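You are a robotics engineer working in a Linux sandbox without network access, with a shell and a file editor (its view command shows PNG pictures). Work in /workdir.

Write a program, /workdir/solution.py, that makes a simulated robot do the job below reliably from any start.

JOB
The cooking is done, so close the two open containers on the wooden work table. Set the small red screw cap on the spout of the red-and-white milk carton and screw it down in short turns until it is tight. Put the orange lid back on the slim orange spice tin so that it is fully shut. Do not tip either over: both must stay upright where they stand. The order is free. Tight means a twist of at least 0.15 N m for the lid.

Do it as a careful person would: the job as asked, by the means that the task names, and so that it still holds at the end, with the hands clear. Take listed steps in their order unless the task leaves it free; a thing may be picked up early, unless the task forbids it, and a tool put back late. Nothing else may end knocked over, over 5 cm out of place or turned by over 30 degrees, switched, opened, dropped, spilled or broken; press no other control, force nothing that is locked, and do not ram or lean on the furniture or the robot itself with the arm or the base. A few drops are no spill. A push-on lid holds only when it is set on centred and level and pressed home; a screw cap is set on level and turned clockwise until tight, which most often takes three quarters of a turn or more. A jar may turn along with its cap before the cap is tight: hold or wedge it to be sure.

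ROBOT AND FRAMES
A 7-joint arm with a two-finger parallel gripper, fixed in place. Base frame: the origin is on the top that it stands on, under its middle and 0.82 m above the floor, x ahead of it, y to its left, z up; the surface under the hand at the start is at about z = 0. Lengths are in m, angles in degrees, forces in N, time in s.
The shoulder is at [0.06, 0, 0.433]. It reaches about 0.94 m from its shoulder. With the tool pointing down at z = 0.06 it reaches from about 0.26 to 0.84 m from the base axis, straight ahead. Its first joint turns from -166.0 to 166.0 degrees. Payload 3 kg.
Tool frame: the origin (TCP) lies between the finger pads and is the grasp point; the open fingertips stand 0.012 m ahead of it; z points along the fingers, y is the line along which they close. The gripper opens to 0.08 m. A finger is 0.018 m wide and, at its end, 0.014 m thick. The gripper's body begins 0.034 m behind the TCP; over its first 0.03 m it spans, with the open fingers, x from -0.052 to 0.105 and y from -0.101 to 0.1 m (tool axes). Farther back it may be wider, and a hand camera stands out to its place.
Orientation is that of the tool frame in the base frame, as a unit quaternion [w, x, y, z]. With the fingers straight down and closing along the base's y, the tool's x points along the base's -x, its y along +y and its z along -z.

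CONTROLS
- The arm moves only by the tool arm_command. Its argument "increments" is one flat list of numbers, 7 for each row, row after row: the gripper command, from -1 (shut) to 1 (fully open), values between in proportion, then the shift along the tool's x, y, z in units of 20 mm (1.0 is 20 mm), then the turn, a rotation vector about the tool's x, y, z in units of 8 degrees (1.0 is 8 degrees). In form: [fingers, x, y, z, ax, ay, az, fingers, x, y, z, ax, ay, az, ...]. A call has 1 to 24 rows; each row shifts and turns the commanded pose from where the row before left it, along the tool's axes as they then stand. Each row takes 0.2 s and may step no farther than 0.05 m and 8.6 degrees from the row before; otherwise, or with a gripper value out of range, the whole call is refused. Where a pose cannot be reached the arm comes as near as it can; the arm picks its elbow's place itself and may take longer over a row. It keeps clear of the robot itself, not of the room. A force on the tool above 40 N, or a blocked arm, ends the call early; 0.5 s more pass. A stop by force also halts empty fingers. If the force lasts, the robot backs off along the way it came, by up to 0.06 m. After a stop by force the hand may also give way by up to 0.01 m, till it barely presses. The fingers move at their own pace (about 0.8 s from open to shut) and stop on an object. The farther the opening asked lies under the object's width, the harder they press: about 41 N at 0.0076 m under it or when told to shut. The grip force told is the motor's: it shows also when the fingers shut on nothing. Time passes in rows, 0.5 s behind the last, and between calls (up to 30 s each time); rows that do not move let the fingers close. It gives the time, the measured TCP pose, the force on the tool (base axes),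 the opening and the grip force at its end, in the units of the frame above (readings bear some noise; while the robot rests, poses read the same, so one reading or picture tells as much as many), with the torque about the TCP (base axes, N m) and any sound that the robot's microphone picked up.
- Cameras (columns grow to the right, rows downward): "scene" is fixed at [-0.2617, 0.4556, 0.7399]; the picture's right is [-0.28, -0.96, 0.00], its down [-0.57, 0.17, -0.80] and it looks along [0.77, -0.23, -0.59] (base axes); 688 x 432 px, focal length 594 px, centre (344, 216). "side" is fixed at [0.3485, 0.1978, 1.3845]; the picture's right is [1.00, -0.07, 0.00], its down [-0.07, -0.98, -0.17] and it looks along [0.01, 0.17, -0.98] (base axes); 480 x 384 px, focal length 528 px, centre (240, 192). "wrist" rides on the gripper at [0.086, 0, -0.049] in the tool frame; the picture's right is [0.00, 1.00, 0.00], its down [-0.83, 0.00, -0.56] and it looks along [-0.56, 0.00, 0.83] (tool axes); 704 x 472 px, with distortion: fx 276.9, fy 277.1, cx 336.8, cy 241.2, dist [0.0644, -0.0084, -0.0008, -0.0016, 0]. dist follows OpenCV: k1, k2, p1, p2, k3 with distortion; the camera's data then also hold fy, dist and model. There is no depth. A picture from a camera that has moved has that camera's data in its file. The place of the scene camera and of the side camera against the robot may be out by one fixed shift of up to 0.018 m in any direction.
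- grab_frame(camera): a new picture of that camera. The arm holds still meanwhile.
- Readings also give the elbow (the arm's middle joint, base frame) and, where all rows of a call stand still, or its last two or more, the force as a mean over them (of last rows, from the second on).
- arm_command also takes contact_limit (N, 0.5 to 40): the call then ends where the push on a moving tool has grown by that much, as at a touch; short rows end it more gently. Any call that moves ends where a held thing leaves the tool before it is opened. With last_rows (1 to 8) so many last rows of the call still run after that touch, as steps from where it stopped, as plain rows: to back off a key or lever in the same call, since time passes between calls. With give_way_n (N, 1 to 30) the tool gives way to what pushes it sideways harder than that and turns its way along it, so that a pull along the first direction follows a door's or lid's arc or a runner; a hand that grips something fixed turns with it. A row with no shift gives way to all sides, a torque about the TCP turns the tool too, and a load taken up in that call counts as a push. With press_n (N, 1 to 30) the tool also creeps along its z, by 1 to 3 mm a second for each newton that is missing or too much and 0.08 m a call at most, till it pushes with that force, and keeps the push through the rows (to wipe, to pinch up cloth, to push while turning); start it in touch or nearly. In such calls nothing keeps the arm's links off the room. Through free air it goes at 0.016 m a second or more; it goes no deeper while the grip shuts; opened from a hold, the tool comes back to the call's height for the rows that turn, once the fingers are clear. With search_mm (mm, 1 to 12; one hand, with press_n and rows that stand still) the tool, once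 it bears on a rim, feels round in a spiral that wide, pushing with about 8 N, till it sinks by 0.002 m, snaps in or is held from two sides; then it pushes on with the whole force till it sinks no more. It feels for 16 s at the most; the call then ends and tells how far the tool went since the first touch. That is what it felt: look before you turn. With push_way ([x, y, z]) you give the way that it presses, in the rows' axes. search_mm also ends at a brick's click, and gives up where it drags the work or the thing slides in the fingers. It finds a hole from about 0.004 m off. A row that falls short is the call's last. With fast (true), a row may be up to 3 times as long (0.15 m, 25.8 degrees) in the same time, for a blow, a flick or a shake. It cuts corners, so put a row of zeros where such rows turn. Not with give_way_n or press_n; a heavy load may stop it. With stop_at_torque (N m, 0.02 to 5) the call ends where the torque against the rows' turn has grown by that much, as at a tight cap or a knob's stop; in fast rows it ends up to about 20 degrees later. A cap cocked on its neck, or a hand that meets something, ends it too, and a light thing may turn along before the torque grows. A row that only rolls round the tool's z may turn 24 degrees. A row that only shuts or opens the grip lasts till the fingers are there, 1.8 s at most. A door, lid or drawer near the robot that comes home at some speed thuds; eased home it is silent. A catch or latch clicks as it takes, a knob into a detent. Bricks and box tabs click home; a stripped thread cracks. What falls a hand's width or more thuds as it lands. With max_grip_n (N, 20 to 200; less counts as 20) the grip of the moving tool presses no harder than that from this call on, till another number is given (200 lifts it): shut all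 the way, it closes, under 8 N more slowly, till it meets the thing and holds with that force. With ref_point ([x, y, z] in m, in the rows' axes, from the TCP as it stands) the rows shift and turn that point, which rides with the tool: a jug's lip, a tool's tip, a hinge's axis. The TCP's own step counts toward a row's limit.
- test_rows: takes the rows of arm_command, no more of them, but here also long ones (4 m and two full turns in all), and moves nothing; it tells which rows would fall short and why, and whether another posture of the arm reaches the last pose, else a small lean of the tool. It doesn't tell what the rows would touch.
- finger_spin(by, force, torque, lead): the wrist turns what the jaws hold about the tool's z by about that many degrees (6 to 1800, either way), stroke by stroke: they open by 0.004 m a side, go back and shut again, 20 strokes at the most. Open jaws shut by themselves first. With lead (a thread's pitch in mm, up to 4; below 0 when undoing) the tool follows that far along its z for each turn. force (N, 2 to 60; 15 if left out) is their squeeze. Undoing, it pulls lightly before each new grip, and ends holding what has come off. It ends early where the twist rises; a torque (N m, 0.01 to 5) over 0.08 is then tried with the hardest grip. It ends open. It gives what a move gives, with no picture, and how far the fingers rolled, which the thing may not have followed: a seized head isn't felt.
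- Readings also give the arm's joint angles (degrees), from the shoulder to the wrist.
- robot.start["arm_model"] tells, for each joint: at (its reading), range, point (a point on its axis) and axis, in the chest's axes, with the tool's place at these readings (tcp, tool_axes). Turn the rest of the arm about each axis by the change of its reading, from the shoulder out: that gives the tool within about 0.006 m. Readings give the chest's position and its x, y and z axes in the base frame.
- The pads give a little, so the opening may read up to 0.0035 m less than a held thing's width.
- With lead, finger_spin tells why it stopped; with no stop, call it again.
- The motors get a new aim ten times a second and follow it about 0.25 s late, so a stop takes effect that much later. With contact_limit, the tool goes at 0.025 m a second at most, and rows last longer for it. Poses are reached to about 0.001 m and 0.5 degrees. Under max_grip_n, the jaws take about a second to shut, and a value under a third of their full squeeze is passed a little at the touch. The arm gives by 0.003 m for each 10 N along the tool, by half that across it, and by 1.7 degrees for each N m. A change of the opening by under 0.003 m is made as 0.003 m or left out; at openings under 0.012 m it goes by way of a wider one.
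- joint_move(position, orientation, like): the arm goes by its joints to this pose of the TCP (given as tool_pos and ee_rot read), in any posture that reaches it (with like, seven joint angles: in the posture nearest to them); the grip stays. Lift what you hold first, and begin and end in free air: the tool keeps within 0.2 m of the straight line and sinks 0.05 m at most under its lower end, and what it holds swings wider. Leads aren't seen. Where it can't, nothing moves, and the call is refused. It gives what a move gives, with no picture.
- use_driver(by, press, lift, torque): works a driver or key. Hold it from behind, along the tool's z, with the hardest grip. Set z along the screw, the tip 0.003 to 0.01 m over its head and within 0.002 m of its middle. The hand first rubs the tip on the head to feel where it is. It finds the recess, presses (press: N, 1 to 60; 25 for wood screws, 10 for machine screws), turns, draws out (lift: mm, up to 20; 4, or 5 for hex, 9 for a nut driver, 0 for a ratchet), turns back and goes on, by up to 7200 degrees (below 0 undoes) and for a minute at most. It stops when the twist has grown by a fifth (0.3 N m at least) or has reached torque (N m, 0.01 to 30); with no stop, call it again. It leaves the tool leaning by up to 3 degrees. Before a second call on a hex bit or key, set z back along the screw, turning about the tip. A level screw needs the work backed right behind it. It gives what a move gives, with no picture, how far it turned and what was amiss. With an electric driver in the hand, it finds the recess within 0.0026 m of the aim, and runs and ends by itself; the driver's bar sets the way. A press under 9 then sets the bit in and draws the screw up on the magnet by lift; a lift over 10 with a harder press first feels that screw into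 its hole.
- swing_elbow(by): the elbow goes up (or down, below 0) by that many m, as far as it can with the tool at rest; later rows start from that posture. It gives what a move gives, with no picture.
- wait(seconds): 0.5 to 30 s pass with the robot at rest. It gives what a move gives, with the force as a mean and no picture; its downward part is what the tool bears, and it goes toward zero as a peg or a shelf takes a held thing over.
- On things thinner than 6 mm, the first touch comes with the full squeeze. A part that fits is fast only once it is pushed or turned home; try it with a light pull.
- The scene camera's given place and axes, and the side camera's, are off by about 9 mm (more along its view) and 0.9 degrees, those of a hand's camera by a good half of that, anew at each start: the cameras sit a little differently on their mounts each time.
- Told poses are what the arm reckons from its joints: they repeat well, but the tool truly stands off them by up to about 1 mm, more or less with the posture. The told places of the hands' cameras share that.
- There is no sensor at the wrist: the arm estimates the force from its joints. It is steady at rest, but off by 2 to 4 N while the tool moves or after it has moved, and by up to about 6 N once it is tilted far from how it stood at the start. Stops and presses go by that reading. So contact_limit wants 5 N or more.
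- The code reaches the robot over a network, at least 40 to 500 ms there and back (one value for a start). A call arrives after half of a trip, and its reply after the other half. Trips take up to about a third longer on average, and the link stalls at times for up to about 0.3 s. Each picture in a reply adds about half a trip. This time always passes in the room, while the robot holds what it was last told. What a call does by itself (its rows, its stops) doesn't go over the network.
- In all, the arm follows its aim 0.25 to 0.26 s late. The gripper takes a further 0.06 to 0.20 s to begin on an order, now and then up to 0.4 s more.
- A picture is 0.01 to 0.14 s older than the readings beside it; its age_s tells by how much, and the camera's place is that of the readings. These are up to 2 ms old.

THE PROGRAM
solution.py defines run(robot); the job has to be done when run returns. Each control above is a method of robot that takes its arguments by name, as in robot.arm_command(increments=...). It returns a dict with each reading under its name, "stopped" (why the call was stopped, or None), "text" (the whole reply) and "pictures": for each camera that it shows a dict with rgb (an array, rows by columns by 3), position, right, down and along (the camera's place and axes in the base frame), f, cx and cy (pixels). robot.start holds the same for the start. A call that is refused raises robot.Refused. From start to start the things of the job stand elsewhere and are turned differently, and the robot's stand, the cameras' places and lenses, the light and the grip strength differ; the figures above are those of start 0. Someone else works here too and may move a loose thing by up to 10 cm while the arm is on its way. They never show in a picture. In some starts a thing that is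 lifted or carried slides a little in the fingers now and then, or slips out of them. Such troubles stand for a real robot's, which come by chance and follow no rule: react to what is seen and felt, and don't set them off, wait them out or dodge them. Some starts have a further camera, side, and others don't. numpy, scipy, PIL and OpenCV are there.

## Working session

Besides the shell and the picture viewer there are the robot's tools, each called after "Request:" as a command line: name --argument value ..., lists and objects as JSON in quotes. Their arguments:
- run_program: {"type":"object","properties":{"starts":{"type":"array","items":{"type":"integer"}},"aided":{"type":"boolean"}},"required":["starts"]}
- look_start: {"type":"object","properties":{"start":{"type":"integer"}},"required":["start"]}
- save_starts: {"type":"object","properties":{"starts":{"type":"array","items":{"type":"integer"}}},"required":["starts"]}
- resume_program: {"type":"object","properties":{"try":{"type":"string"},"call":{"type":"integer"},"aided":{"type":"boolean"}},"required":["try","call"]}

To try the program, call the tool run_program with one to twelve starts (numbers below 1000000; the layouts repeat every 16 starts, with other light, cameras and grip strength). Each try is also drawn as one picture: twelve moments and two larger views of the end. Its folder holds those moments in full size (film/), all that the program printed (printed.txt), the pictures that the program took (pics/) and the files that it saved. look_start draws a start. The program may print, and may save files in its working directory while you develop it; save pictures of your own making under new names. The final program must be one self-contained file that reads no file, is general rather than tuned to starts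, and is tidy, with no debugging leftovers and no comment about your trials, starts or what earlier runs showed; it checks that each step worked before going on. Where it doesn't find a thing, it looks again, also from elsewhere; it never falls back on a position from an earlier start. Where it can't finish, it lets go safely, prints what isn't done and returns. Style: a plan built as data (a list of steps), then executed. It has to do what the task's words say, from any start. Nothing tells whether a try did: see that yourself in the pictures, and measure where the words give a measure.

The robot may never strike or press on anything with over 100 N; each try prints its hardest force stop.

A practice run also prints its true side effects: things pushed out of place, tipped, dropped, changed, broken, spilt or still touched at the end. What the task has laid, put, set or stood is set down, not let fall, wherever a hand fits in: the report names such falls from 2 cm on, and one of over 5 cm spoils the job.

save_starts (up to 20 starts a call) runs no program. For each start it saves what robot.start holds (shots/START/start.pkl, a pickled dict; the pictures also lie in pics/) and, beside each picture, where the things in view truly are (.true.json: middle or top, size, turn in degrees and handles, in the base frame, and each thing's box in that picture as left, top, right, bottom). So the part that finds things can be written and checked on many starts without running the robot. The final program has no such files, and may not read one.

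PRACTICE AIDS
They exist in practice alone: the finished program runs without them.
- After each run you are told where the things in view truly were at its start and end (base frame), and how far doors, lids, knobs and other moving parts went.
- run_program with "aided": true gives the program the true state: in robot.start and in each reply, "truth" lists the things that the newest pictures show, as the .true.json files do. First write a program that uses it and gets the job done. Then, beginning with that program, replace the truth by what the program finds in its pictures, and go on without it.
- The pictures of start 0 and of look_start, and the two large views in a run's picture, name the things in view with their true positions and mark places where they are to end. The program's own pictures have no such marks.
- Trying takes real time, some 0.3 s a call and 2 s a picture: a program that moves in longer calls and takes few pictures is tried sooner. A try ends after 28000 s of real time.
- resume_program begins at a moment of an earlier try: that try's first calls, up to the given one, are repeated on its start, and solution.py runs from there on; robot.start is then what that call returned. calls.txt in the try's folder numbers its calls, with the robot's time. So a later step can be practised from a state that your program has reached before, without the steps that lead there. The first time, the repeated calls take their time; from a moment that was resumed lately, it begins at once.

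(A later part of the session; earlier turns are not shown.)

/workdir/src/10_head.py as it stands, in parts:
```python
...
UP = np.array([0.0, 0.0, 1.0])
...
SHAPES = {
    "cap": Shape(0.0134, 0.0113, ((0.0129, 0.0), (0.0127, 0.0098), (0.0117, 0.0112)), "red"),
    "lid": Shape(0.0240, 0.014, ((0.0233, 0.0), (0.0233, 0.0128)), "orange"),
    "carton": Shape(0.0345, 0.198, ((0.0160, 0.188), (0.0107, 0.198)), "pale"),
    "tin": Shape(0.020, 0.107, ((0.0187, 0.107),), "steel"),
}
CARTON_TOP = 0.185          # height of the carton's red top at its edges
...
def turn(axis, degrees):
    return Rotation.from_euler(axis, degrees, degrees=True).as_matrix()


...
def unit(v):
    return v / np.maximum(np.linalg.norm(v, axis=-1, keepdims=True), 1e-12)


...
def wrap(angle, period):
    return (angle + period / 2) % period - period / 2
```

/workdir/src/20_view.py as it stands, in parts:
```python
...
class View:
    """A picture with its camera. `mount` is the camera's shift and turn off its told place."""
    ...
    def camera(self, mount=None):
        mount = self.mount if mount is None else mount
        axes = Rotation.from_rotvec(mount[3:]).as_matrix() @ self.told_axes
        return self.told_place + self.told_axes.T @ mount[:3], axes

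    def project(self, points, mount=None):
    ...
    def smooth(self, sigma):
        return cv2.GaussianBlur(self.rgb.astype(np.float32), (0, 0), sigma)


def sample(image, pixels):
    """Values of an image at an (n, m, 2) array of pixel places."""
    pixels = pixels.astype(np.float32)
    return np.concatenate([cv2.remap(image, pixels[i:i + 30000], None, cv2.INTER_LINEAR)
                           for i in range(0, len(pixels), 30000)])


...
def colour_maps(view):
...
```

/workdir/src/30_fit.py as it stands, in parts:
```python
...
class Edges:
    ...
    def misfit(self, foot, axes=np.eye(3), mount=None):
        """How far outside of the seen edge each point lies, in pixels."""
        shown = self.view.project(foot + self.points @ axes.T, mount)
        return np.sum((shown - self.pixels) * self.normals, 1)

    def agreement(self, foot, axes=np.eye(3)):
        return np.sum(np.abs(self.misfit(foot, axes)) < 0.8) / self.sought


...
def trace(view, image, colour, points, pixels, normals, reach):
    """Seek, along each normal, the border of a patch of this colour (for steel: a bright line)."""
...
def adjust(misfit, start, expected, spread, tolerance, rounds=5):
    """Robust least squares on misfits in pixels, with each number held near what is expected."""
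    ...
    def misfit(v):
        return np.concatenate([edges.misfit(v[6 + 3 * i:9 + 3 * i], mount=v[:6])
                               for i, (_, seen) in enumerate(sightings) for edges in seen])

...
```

```bash
cd /workdir; cat >> src/30_fit.py <<'E'


def carton_heading(view, foot, near=None):
    """Fit the square of the carton's red top; gives its turn (of four alike) and the agreement."""
    half = SHAPES["carton"].radius
    quarters = [turn("z", 90 * i) for i in range(4)]

    def around(points):
        return np.vstack([np.asarray(points) @ q.T for q in quarters])

    if near is None:
        red, headings = colour_maps(view)["red"], np.arange(0.0, 90.0, 2.0)
        corners = around([(half - a, half - b, CARTON_TOP) for a, b in ((0.003, 0.003), (0.003, 0.01), (0.01, 0.003))])
        beyond = around([(half + 0.004, y, CARTON_TOP) for y in np.linspace(-0.025, 0.025, 5)])
        shares = [sample(red, view.project(np.array([foot + p @ turn("z", h).T for h in headings]))).mean(1)
                  for p in (corners, beyond)]
        near = headings[np.argmax(shares[0] - shares[1])]
    points = around([(half, y, CARTON_TOP) for y in np.linspace(-0.031, 0.031, 24)])
    along = around([(0.0, 0.001, 0.0)] * 24)
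    image, start = view.smooth(0.7), np.r_[foot, near]
    numbers = start
    for reach in (10, 5, 3):
        axes = turn("z", numbers[3])
        pixels = view.project(numbers[:3] + points @ axes.T)
        normals = unit((view.project(numbers[:3] + (points + along) @ axes.T) - pixels)[:, ::-1] * [1, -1])
        normals *= np.sign(np.sum(normals * (pixels - pixels.mean(0)), 1))[:, None]
        edges = trace(view, image, "red", points, pixels, normals, reach)
        numbers = adjust(lambda v: edges.misfit(v[:3], turn("z", v[3])), numbers, start,
                         np.array([0.001, 0.001, 0.0005, 10.0]), 0.4 * reach)
    return numbers[3], np.sum(np.abs(edges.misfit(numbers[:3], turn("z", numbers[3]))) < 1.5) / len(points)


def relief(views):
    """Points that stand above the table, from pictures taken side by side (plane-sweep stereo)."""
    first, images = views[0], [view.smooth(0.8) for view in views]
    height, width = first.rgb.shape[:2]
    grid = np.stack(np.meshgrid(np.arange(0, width, 2), np.arange(0, height, 2)), -1)
    own, place, rays = images[0][::2, ::2], first.camera()[0], first.rays(grid.reshape(-1, 2))
    rays = (rays / -np.minimum(rays[:, 2:], -0.05)).reshape(*own.shape)
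    drops = 1 / np.linspace(1 / (place[2] + 0.02), 1 / (place[2] - 0.21), 80)
    costs = np.empty((len(drops), *own.shape[:2]), np.float32)
    for i, drop in enumerate(drops):
        points = (place + drop * rays).astype(np.float32)
        differences = [np.abs(sample(image, view.project(points)) - own).sum(2)
                       for view, image in zip(views[1:], images[1:])]
        costs[i] = cv2.blur(np.mean(differences, 0), (5, 5))
    best, least = costs.argmin(0), costs.min(0)
    rival = np.where(np.abs(np.arange(len(drops))[:, None, None] - best) > 3, costs, np.inf).min(0)
    points = place + drops[best][..., None] * rays
    sure = (rival > 1.5 * least + 2.0) & (points[..., 2] > 0.018) & (best < len(drops) - 1)
    points = points[sure]
    if len(points):
        points = points[cKDTree(points).query_ball_point(points, 0.008, return_length=True) >= 8]
    return points
E
cat > src/40_room.py <<'E'


# ---------------------------------------------------------------- the arm's build, and room for it

def tool_axes(yaw, lean):
    """Fingers down, turned by yaw; a lean above 0 dips the camera's side of the hand."""
    return turn("z", yaw) @ np.diag([-1.0, 1.0, -1.0]) @ turn("y", -lean)


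def yaw_and_lean(axes, near_yaw):
    yaw = np.degrees(np.arctan2(-axes[0, 1], axes[1, 1]))
    return near_yaw + wrap(yaw - near_yaw, 360), np.degrees(np.arcsin(-axes[2, 0]))


def block(xs, ys, zs):
    """Points on the faces of a box."""
    ticks = [np.linspace(low, high, 2 + int((high - low) / 0.008)) for low, high in (xs, ys, zs)]
    points = np.stack(np.meshgrid(*ticks), -1).reshape(-1, 3)
    return points[np.any((points == points.min(0)) | (points == points.max(0)), axis=1)]


HAND = np.vstack([block((-0.022, 0.022), (-0.101, 0.101), (-0.060, -0.034)),     # body, lower part
                  block((-0.032, 0.032), (-0.104, 0.104), (-0.125, -0.060)),     # body, upper part
                  block((-0.052, -0.030), (-0.017, 0.017), (-0.081, -0.044)),    # box on its back
                  block((0.030, 0.080), (-0.007, 0.007), (-0.097, -0.065)),      # camera's stalk
                  block((0.075, 0.108), (-0.016, 0.016), (-0.081, -0.044)),      # camera
                  block((-0.045, 0.045), (-0.045, 0.090), (-0.160, -0.108))])    # last link


def hand_points(pose, opening):
    half = opening / 2
    fingers = [block((-0.010, 0.010), sides, (-0.034, 0.012)) for sides in ((half, half + 0.022), (-half - 0.022, -half))]
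    return pose[:3] + np.vstack([HAND, *fingers]) @ tool_axes(*pose[3:]).T


class Build:
    """The arm's kinematics, and balls that cover its wrist and forearm."""

    def __init__(self, reading):
        model = reading["arm_model"]
        chest, chest_axes = np.array(reading["chest position"]), np.array(reading["chest axes"])
        self.rest, self.range = np.array(model["at"]), np.array(model["range"]) + [1.0, -1.0]
        self.pivots = chest + np.array(model["point"]) @ chest_axes
        self.axes = unit(np.array(model["axis"]) @ chest_axes)
        self.tcp = chest + np.array(model["tcp"]) @ chest_axes
        self.tool = (np.array(model["tool_axes"]) @ chest_axes).T
        wrist, (forearm, side, roll) = self.pivots[5], self.axes[4:]
        neck = self.tcp + roll * np.dot(wrist - self.tcp, roll)
        self.balls = [(4, wrist + a * forearm + b * side, radius) for a, b, radius in (
            (0.0, 0.0, 0.056), (0.0, 0.04, 0.056), (0.0, 0.08, 0.054), (-0.06, 0.085, 0.045),
            (-0.12, 0.07, 0.045), (-0.18, 0.04, 0.055), (-0.24, 0.0, 0.065))]
        self.balls += [(5, neck + a * roll, 0.052) for a in (-0.04, 0.0, 0.04)] + [(5, (wrist + neck) / 2, 0.056)]

    def links(self, joints):
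        """How each link is turned and shifted from where it was at the model's readings."""
        turns = Rotation.from_rotvec(self.axes * (joints - self.rest)[:, None], degrees=True).as_matrix()
        axes, shift, frames = np.eye(3), np.zeros(3), []
        for own, pivot in zip(turns, self.pivots):
            axes, shift = axes @ own, shift + axes @ (pivot - own @ pivot)
            frames.append((axes, shift))
        return frames

    def follow(self, joints, poses):
        """The joints after the tool has gone through these poses, or None if it cannot."""
        joints = np.array(joints, float)
        for pose in poses:
            goal = tool_axes(*pose[3:])
            for _ in range(12):
                frames = self.links(joints)
                tcp = frames[-1][0] @ self.tcp + frames[-1][1]
                error = np.r_[pose[:3] - tcp, Rotation.from_matrix(goal @ (frames[-1][0] @ self.tool).T).as_rotvec()]
                if np.linalg.norm(error) < 0.002:
                    break
                spins = np.array([axes @ axis for (axes, _), axis in zip(frames, self.axes)])
                arms = tcp - np.array([axes @ pivot + shift for (axes, shift), pivot in zip(frames, self.pivots)])
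                slopes = np.c_[np.cross(spins, arms), spins].T
                for _ in range(2):
                    step = np.degrees(slopes.T @ np.linalg.solve(slopes @ slopes.T + 1e-4 * np.eye(6), error))
                    slopes[:, (joints + step < self.range[:, 0]) | (joints + step > self.range[:, 1])] = 0
                joints = joints + np.clip(step, -12, 12)
            else:
                return None
        return joints

    def ball_places(self, joints):
        frames = self.links(joints)
        return (np.array([frames[link][0] @ centre + frames[link][1] for link, centre, _ in self.balls]),
                np.array([radius for _, _, radius in self.balls]))


def line(start, goal, step=0.04, angle=8.0):
    """Poses from start (left out) to goal, no farther apart than step and angle."""
    start, goal = np.asarray(start, float), np.asarray(goal, float)
    count = max(1, np.ceil(np.linalg.norm((goal - start)[:3]) / step), np.ceil(np.linalg.norm((goal - start)[3:]) / angle))
    return np.linspace(start, goal, int(count) + 1)[1:]


@dataclass
class Table:
    """What is known to stand on the table."""
    feet: dict = field(default_factory=dict)
    heading: float = 0.0            # the carton's turn
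    clutter: np.ndarray = field(default_factory=lambda: np.empty((0, 3)))
    columns: cKDTree = None

    def gap_to(self, kind, points):
        shape, offset = SHAPES[kind], points - self.feet[kind] * [1, 1, 0]
        if kind == "carton":
            level = np.linalg.norm(np.maximum(np.abs(offset @ turn("z", self.heading))[:, :2] - shape.radius - 0.002, 0), axis=1)
        else:
            level = np.maximum(np.linalg.norm(offset[:, :2], axis=1) - shape.radius, 0)
        return np.hypot(level, np.maximum(offset[:, 2] - shape.height, 0))

    def add_clutter(self, points):
        """Keep these points, but for those on the job's own things, as columns that reach down to the table."""
        for kind in self.feet:
            points = points[self.gap_to(kind, points) > 0.015]
        self.clutter = np.unique(np.round(np.vstack([self.clutter, points]) / 0.004), axis=0) * 0.004
        stacked = np.vstack([(self.clutter - depth * UP)[self.clutter[:, 2] > depth] for depth in np.arange(0, 0.22, 0.008)])
        self.columns = cKDTree(np.unique(np.round(stacked / 0.004), axis=0) * 0.004) if len(stacked) else None

    def gap(self, points, besides=()):
        """Each point's distance from the nearest thing, up to 0.12."""
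        gaps = [np.full(len(points), 0.12)] + [self.gap_to(kind, points) for kind in self.feet if kind not in besides]
        if self.columns is not None:
            gaps.append(self.columns.query(points, distance_upper_bound=0.12)[0])
        return np.min(gaps, 0)
E
cat > dev/t_kin.py <<'E'
import sys,os,pickle,time
exec(''.join(open('src/'+f).read() for f in ['10_head.py','20_view.py','30_fit.py','40_room.py']))
np.set_printoptions(precision=1,suppress=True,linewidth=160)
L=pickle.load(open('runs/010_start5/log.pkl','rb'))
b=Build(L[0][1]); j=np.array(L[0][1]['joint angles']); pose=np.r_[L[0][1]['tool_pos'],0,0]; t0=time.time()
for tag,r,p,R in L[1:]:
    if 'joint angles' in r:
        ja=np.array(r['joint angles'])
        new=np.r_[p,yaw_and_lean(R,ja[0]+ja[2]-ja[6])]
        jp=b.follow(j,line(pose,new,0.06,20)); fr=b.links(ja)[-1]
        if np.linalg.norm(new-pose)>0.07: print(new[3:],ja,None if jp is None else jp-ja,(fr[0]@b.tcp+fr[1]-r['tool_pos'])*1000)
        j=ja; pose=new
print(time.time()-t0)
mount=np.array([-0.0941,1.7669,-7.8896,2.5843,-9.3977,-6.3827])/1000
for tag,r,p,R in L:
    if tag=='carton':
        print('%.2f %.2f'%carton_heading(View(r['pictures']['wrist'],mount),np.array([0.197,0.3217,0])),end=' | ')
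V=[View(r['pictures']['wrist'],mount) for tag,r,p,R in L if tag=='stereo']
ims=[]
for vs in (V[:3],V):
    t0=time.time(); P=relief(vs); print(len(P),time.time()-t0)
    im=np.zeros((700,700,3),np.uint8)
    for q in P[np.argsort(P[:,2])]:
        cv2.circle(im,(int(350+(q[1]-0.262)*1000),int(350+(q[0]-0.375)*1000)),1,[int(c) for c in cv2.applyColorMap(np.uint8([[q[2]/0.2*255]]),cv2.COLORMAP_TURBO)[0,0]],-1)
    cv2.circle(im,(350,350),130,(255,255,255)); ims.append(im)
cv2.imwrite('v/a.png',np.hstack([ims[0],cv2.resize(V[0].rgb[:,:,::-1],(700,700))]))
E
python3 dev/t_kin.py
```

```text
[60. -0.] [ 55.1 -30.7  12.6 159.6   8.3  50.5   0.6] [ 0.5  0.1 -0.7 -0.1 -0.5  0.3  0.3] [-0.1  0.4  0.4]
[60. -0.] [ 53.7 -15.1  15.1 165.    8.2  29.7   1.3] [ 0.1  0.  -0.2 -0.2 -0.5  0.3  0.3] [0.4 0.1 0.1]
[150.  -0.] [ 65.9 -14.6   1.2 164.9   0.5  29.6 -83.4] [ 4.4 -0.1 -5.   0.  -2.4  0.1  1.7] [0.5 0.3 0. ]
[240.  -0.] [  81.1  -15.1  -16.   165.    -8.2   29.6 -167.4] [ 1.6 -0.2 -1.9 -0.2 -1.1  0.5  0.9] [-0.   0.3 -0. ]
[150.  -0.] [ 70.9  -7.2  -4.4 165.2  -1.2  22.1 -82.2] [-1.5 -0.2  1.8  0.1  0.3 -0.  -0.2] [ 0.6  0.2 -0.1]
[60. -0.] [ 59.7  -7.3   7.9 165.4   2.6  21.8   5.2] [-1.5 -0.2  1.7 -0.1  0.7  0.3 -0.5] [ 0.1 -0.2 -0.2]
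[-30.  -0.] [ 52.4  -7.5  16.1 165.4   5.1  21.8  93.8] [-5.7 -0.4  6.2 -0.2  2.8  0.5 -2.3] [-0.   0.1 -0.3]
[-30.  -0.] [ 53.9 -22.5  14.6 163.4   8.9  38.8  90.5] [ 0.1  0.1  0.  -0.  -0.  -0.1  0.1] [ 0.  -0.2  0.2]
[60. -0.] [ 67.1 -10.6  -0.2 165.2   0.1  25.6   6.8] [ 3.7 -0.  -4.1  0.  -2.  -0.2  1.5] [ 0.4 -0.4 -0.1]
[ 40. -20.] [ 53.4  -1.  -13.6 138.2  -0.4  62.9   0.1] [ 1.8 -0.1 -1.8  0.1  0.  -0.1 -0. ] [ 0.   0.1 -0.2]
[40. -0.] [ 51.2  -4.9 -11.8 154.1  -1.9  31.    1.1] [ 0.5 -0.5 -0.5  0.2 -0.3 -0.1  0.3] [ 0.1 -0.2 -0.2]
[130.  -0.] [ 54.8  -5.2 -15.5 154.3  -2.3  30.7 -89.2] [ 3.9 -0.1 -4.  -0.  -1.2  0.1  1.5] [0.2 0.2 0.1]
[220.  -0.] [  65.2   -5.4  -26.2  154.    -4.3   31.1 -177.4] [-2.7 -0.1  2.7  0.3  0.1 -0.3  0.2] [0.5 0.2 0.4]
[220.  -0.] [  54.9   22.    -9.8  150.4   25.1    9.  -199.1] [ 3.3  0.3 -2.3 -0.3  4.7  0.2 -3.4] [ 0.3 -0.7 -0.3]
[220.  -0.] [  46.2   -5.1   -6.7  154.4   -1.2   30.6 -179.4] [ 7.6 -0.1 -7.8 -0.1 -1.3  0.1  1. ] [0.3 0.  0.1]
[220.  -0.] [  53.1   24.8   -2.5  111.1    1.4   44.3 -170.2] [-0.7 -0.1  0.8  0.2 -0.4 -0.3  0.3] [ 0.8 -0.2  0.7]
[220.  -0.] [  52.1   43.6   -1.3  107.8    1.8   28.7 -170.5] [ 0.4 -0.1 -0.4  0.2  0.6 -0.2 -0.3] [0.3 0.1 0.2]
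[130.  -0.] [ 69.   45.8 -17.8 107.1  25.2  30.9 -95.4] [ 2.9  0.7 -2.9 -0.4  3.7  1.1 -2.4] [ 0.1 -0.4 -0.2]
[40. -0.] [ 83.9  51.6 -33.6 105.1  45.4  37.7 -17.1] [ 2.1  1.2 -2.4 -0.3  2.7  1.3 -1.5] [ 0.  -0.3 -0. ]
[130.  -0.] [ 66.8  53.9 -15.  102.4  26.8  27.5 -96.4] [-3.4 -0.8  3.3  0.6 -5.2 -1.4  3.1] [-0.4  0.4  0. ]
[220.  -0.] [  50.2   52.     0.6  103.7   -1.1   24.5 -168.7] [-2.  -0.   1.8  0.  -3.4 -0.1  2.4] [-0.6  0.5 -0.1]
[220.  -0.] [  51.    24.6   -0.3  111.2    0.2   44.2 -169.4] [-1.2  0.1  1.3  0.1 -0.8 -0.2  0.6] [0.5 0.4 0.7]
[220.  -0.] [  43.3   43.    -1.7   80.2    1.5   57.2 -178.8] [ 0.2 -0.3 -0.2  0.5  0.1 -0.6 -0. ] [-0.1  0.5 -0.4]
[220.  -0.] [  42.3   51.1   -0.4   79.9    0.4   49.2 -178.2] [ 0.9 -0.3 -1.1  0.8  1.2 -0.6 -0.6] [ 0.  -0.   0.4]
[130.  -0.] [ 54.4  52.6 -16.4  79.6  17.3  50.1 -97. ] [ 3.   0.8 -3.9 -0.2  3.8  0.8 -1.7] [ 0.5 -0.2  0.1]
[40. -0.] [ 65.3  56.9 -31.7  78.4  33.   54.  -14. ] [ 2.3  1.2 -3.4 -0.1  3.6  1.  -1.9] [0.2 0.6 0.5]
[130.  -0.] [ 54.2  56.5 -16.   78.3  17.8  47.7 -97. ] [-3.5 -0.8  4.6  0.1 -5.  -0.5  2.4] [-0.2 -0.4 -1. ]
[220.  -0.] [  41.7   55.1    0.4   78.5   -0.7   46.4 -177.4] [-2.7 -0.1  3.5  0.1 -3.8  0.1  1.7] [ 0.2 -0.3 -0.5]
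0.08755755424499512
26.37 0.62 | 26.82 0.83 | 26.87 0.65 | 27.28 0.95 | 27.47 0.93 | 27.08 0.80 | 27.08 0.90 | 27.11 0.79 | 27.98 0.70 | 4340 1.3568668365478516
2989 1.749206304550171
```

View /workdir/v/a.png

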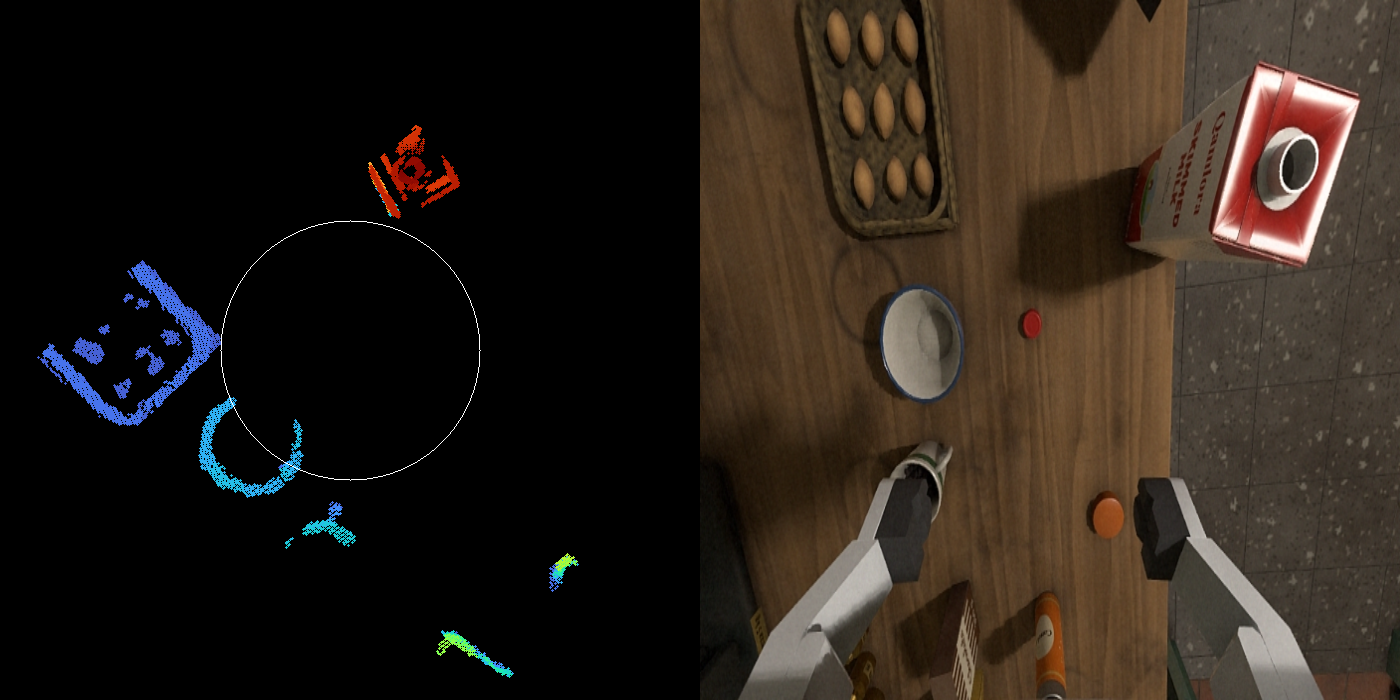

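```bash
cd /workdir && ls -la . src dev runs && cat src/10_head.py src/20_view.py
```

```text
.:
total 52
drwxr-xr-x  9 agent agent 4096 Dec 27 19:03 .
drwxr-xr-x 22 root  root  4096 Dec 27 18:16 ..
drwxr-xr-x  2 agent agent 4096 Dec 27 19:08 dev
-rw-r--r--  1 agent agent  774 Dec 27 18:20 info.py
-rw-r--r--  1 agent agent  474 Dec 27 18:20 mont.py
drwxr-xr-x  2 agent agent 4096 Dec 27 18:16 pics
drwxr-xr-x 10 agent agent 4096 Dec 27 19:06 runs
drwxr-xr-x 58 agent agent 4096 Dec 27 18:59 shots
-rw-r--r--  1 agent agent 3629 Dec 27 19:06 solution.py
drwxr-xr-x  2 agent agent 4096 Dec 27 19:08 src
drwxr-xr-x  3 agent agent 4096 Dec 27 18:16 start0
-rw-r--r--  1 agent agent  649 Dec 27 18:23 tile.py
drwxr-xr-x  2 agent agent 4096 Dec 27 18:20 v

dev:
total 72
drwxr-xr-x 2 agent agent 4096 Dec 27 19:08 .
drwxr-xr-x 9 agent agent 4096 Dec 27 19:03 ..
-rw-r--r-- 1 agent agent 2310 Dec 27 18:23 base.py
-rw-r--r-- 1 agent agent 2421 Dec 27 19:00 base2.py
-rw-r--r-- 1 agent agent  995 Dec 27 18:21 e1.py
-rw-r--r-- 1 agent agent  568 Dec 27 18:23 e2.py
-rw-r--r-- 1 agent agent 1081 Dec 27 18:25 e3.py
-rw-r--r-- 1 agent agent 1935 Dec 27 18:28 e4.py
-rw-r--r-- 1 agent agent 1395 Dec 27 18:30 e5.py
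-rw-r--r-- 1 agent agent  723 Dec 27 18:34 e6.py
-rw-r--r-- 1 agent agent 1280 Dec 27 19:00 e7.py
-rw-r--r-- 1 agent agent 1208 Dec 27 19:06 e8.py
-rw-r--r-- 1 agent agent 1107 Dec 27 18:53 handview.py
-rw-r--r-- 1 agent agent 1169 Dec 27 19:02 rep.py
-rw-r--r-- 1 agent agent 1902 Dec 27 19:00 stats.py
-rw-r--r-- 1 agent agent 2545 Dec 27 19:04 t_dims.py
-rw-r--r-- 1 agent agent 1516 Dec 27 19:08 t_kin.py
-rw-r--r-- 1 agent agent 1253 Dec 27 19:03 t_spot.py

runs:
total 40
drwxr-xr-x 10 agent agent 4096 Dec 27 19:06 .
drwxr-xr-x  9 agent agent 4096 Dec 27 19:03 ..
drwxr-xr-x  4 agent agent 4096 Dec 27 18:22 002_start2
drwxr-xr-x  4 agent agent 4096 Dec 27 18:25 003_start2
drwxr-xr-x  4 agent agent 4096 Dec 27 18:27 004_start2
drwxr-xr-x  4 agent agent 4096 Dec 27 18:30 005_start2
drwxr-xr-x  4 agent agent 4096 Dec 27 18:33 006_start2
drwxr-xr-x  4 agent agent 4096 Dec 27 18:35 007_start15
drwxr-xr-x  4 agent agent 4096 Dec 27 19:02 010_start5
drwxr-xr-x  4 agent agent 4096 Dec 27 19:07 011_start2

src:
total 40
drwxr-xr-x 2 agent agent 4096 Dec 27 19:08 .
drwxr-xr-x 9 agent agent 4096 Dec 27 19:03 ..
-rw-r--r-- 1 agent agent 1999 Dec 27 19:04 10_head.py
-rw-r--r-- 1 agent agent 6437 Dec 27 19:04 20_view.py
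-rw-r--r-- 1 agent agent 8202 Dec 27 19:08 30_fit.py
-rw-r--r-- 1 agent agent 6751 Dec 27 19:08 40_room.py
"""Close the milk carton with its screw cap and the spice tin with its push-on lid.

The parts are found by colour and size, then measured by fitting their outlines in
pictures of the hand's camera, whose mount is calibrated along the way. Grasps are
chosen for their room against the carton, the tin and a stereo map of the clutter.
Lengths are in m, angles in degrees, forces in N. A pose is (x, y, z, yaw, lean).
"""
from dataclasses import dataclass, field

import cv2
import numpy as np
from scipy.spatial import cKDTree
from scipy.spatial.transform import Rotation

UP = np.array([0.0, 0.0, 1.0])


@dataclass(frozen=True)
class Shape:
    """A part that is round about the vertical, or whose mouth is."""
    radius: float
    height: float
    circles: tuple      # (radius, height) of the circles that make up its outline
    colour: str


SHAPES = {
    "cap": Shape(0.0134, 0.0113, ((0.0129, 0.0), (0.0127, 0.0098), (0.0117, 0.0112)), "red"),
    "lid": Shape(0.0240, 0.014, ((0.0233, 0.0), (0.0233, 0.0128)), "orange"),
    "carton": Shape(0.0345, 0.198, ((0.0160, 0.188), (0.0107, 0.198)), "pale"),
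    "tin": Shape(0.020, 0.107, ((0.0187, 0.107),), "steel"),
}
CARTON_TOP = 0.185          # height of the carton's red top at its edges


class Trouble(Exception):
    """A step did not work; the text says why."""


def ramp(x, zero, one):
    return np.clip((x - zero) / (one - zero), 0.0, 1.0)


def turn(axis, degrees):
    return Rotation.from_euler(axis, degrees, degrees=True).as_matrix()


def ring(count, radius=1.0, z=0.0):
    angle = np.arange(count) * 2 * np.pi / count
    return np.c_[radius * np.cos(angle), radius * np.sin(angle), np.full(count, z)]


def unit(v):
    return v / np.maximum(np.linalg.norm(v, axis=-1, keepdims=True), 1e-12)


def apart(a, b):
    """The level distance between places."""
    return np.linalg.norm(np.asarray(a)[..., :2] - np.asarray(b)[..., :2], axis=-1)


def wrap(angle, period):
    return (angle + period / 2) % period - period / 2


# ---------------------------------------------------------------- pictures

CAMERA_PLACE = np.array([0.086, 0.0, -0.049])       # the hand's camera in the tool frame
CAMERA_AXES = np.array([[0.0, 1.0, 0.0], [-0.8269, 0.0, -0.5623], [-0.5623, 0.0, 0.8269]])


class View:
    """A picture with its camera. `mount` is the camera's shift and turn off its told place."""

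    def __init__(self, picture, mount=None):
        self.rgb = np.asarray(picture["rgb"])
        self.told_place = np.asarray(picture["position"], float)
        u, _, vt = np.linalg.svd([picture["right"], picture["down"], picture["along"]])
        self.told_axes = u @ vt
        self.focal = np.array([picture["f"], picture.get("fy", picture["f"])], float)
        self.centre = np.array([picture["cx"], picture["cy"]], float)
        self.dist = np.asarray(picture.get("dist", np.zeros(5)), float)
        self.matrix = np.array([[self.focal[0], 0, self.centre[0]], [0, self.focal[1], self.centre[1]], [0, 0, 1]])
        self.mount = np.zeros(6) if mount is None else mount

    def tool(self):
        """Place and axes of the tool, for a picture of the hand's camera."""
        axes = self.told_axes.T @ CAMERA_AXES
        return self.told_place - axes @ CAMERA_PLACE, axes

    def camera(self, mount=None):
        mount = self.mount if mount is None else mount
        axes = Rotation.from_rotvec(mount[3:]).as_matrix() @ self.told_axes
        return self.told_place + self.told_axes.T @ mount[:3], axes

    def project(self, points, mount=None):
        place, axes = self.camera(mount)
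        q = (points - place) @ axes.T
        depth = np.maximum(q[..., 2], 1e-3)
        x, y = np.clip(q[..., 0] / depth, -2, 2), np.clip(q[..., 1] / depth, -2, 2)
        k1, k2, p1, p2, k3 = self.dist
        rr = x * x + y * y
        radial = 1 + rr * (k1 + rr * (k2 + rr * k3))
        bent = np.stack([x * radial + 2 * p1 * x * y + p2 * (rr + 2 * x * x),
                         y * radial + 2 * p2 * x * y + p1 * (rr + 2 * y * y)], -1)
        return bent * self.focal + self.centre

    def rays(self, pixels):
        flat = cv2.undistortPoints(np.asarray(pixels, float).reshape(-1, 1, 2), self.matrix, self.dist)[:, 0]
        return np.c_[flat, np.ones(len(flat))] @ self.camera()[1]

    def on_level(self, pixels, z):
        """Where the pixels' rays meet the level z; far away for rays that do not go down."""
        place, rays = self.camera()[0], self.rays(pixels)
        return place + rays * ((z - place[2]) / np.minimum(rays[:, 2], -1e-3))[:, None]

    def inside(self, pixels, margin=2):
        limit = np.array(self.rgb.shape[1::-1]) - 1 - margin
        return np.all((pixels >= margin) & (pixels <= limit), axis=-1)

    def smooth(self, sigma):
        return cv2.GaussianBlur(self.rgb.astype(np.float32), (0, 0), sigma)


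def sample(image, pixels):
    """Values of an image at an (n, m, 2) array of pixel places."""
    pixels = pixels.astype(np.float32)
    return np.concatenate([cv2.remap(image, pixels[i:i + 30000], None, cv2.INTER_LINEAR)
                           for i in range(0, len(pixels), 30000)])


def tints(rgb):
    """Green and blue as parts of red: they stay the same in light and shade."""
    return (rgb[..., 1] + 3) / (rgb[..., 0] + 3), (rgb[..., 2] + 3) / (rgb[..., 0] + 3)


def colour_maps(view):
    rgb = view.smooth(0.8)
    green, blue = tints(rgb)
    pale = ramp(blue, 0.55, 0.70) * ramp(green, 0.65, 0.80)
    return {"red": ramp(green, 0.50, 0.38) * ramp(green - blue, 0.24, 0.16),
            "orange": ramp(green, 0.67, 0.59) * ramp(green - blue, 0.12, 0.20) * ramp(blue, 0.42, 0.32),
            "pale": pale, "steel": np.maximum(pale, ramp(rgb[..., 0], 32.0, 20.0))}


def likeness(view, maps, kind, feet):
    """How much the picture looks, from 0 to 1, as if such a thing stood at each of these feet."""
    shape = SHAPES[kind]
    sight = unit(feet + shape.height / 2 * UP - view.camera()[0])
    across = unit(np.cross(sight, UP))

    def share(colour, offsets):
        return sample(maps[colour], view.project(feet[:, None] + offsets)).mean(1)

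    if kind == "carton":
        top = share("red", np.r_[ring(12, 0.024, CARTON_TOP), ring(12, 0.030, CARTON_TOP)])
        spout = share("pale", np.r_[ring(8, 0.012, 0.190), ring(4, 0.005, 0.190)])
        return top * spout * (1 - share("red", ring(16, 0.060, CARTON_TOP)))
    if kind == "tin":
        def strips(sides):
            return np.stack([s * shape.radius * across + z * UP for s in sides
                             for z in np.linspace(0.005, 0.07, 6)], 1)
        body = ramp(share("orange", strips((-0.75, -0.4, 0.0, 0.4, 0.75))), 0.0, 0.7)
        mouth = share("steel", np.r_[ring(8, 0.015, shape.height), ring(4, 0.006, shape.height)])
        return body * mouth * (1 - share("orange", strips((-1.45, 1.45))))
    steep = np.abs(sight[:, 2:])
    upward = np.cross(across, sight) * (shape.radius * steep + shape.height / 2 * np.sqrt(1 - steep ** 2))

    def oval(disc):
        return (disc[None, :, :1] * (shape.radius * across)[:, None] + disc[None, :, 1:2] * upward[:, None]
                + shape.height / 2 * UP)
    body = share(shape.colour, oval(np.r_[ring(12, 0.8), ring(6, 0.45)]))
    return body * (1 - share(shape.colour, oval(ring(16, 1.35)))) ** 2


def spot(view, kind, near=None, within=0.15, count=3):
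    """The likeliest places of a thing in reach, as (likeness, foot), best first."""
    shape, maps = SHAPES[kind], colour_maps(view)
    seeds = cv2.blur(maps[shape.colour], (5, 5)) > 0.25
    if kind in ("carton", "tin"):
        seeds &= cv2.dilate(maps["red" if kind == "carton" else "orange"], np.ones((61, 61))) > 0.8
    rows, columns = np.nonzero(seeds[::2, ::2])
    if not len(rows):
        return []
    level = {"carton": 0.190, "tin": shape.height}.get(kind, shape.height / 2)
    feet = view.on_level(2 * np.c_[columns, rows], level) * [1, 1, 0]
    feet = feet[(feet[:, 0] > 0.0) & (np.abs(apart(feet, [0.06, 0]) - 0.53) < 0.35)]
    if near is not None:
        feet = feet[apart(feet, near) < within]
    if not len(feet):
        return []
    scores, found = likeness(view, maps, kind, feet), []
    while len(found) < count and scores.max() > 0.15:
        best = scores.argmax()
        close = apart(feet, feet[best]) < 0.04
        found.append((float(scores[best]), feet[close & (scores > 0.95 * scores[best])].mean(0)))
        scores[close] = 0
    return found
```

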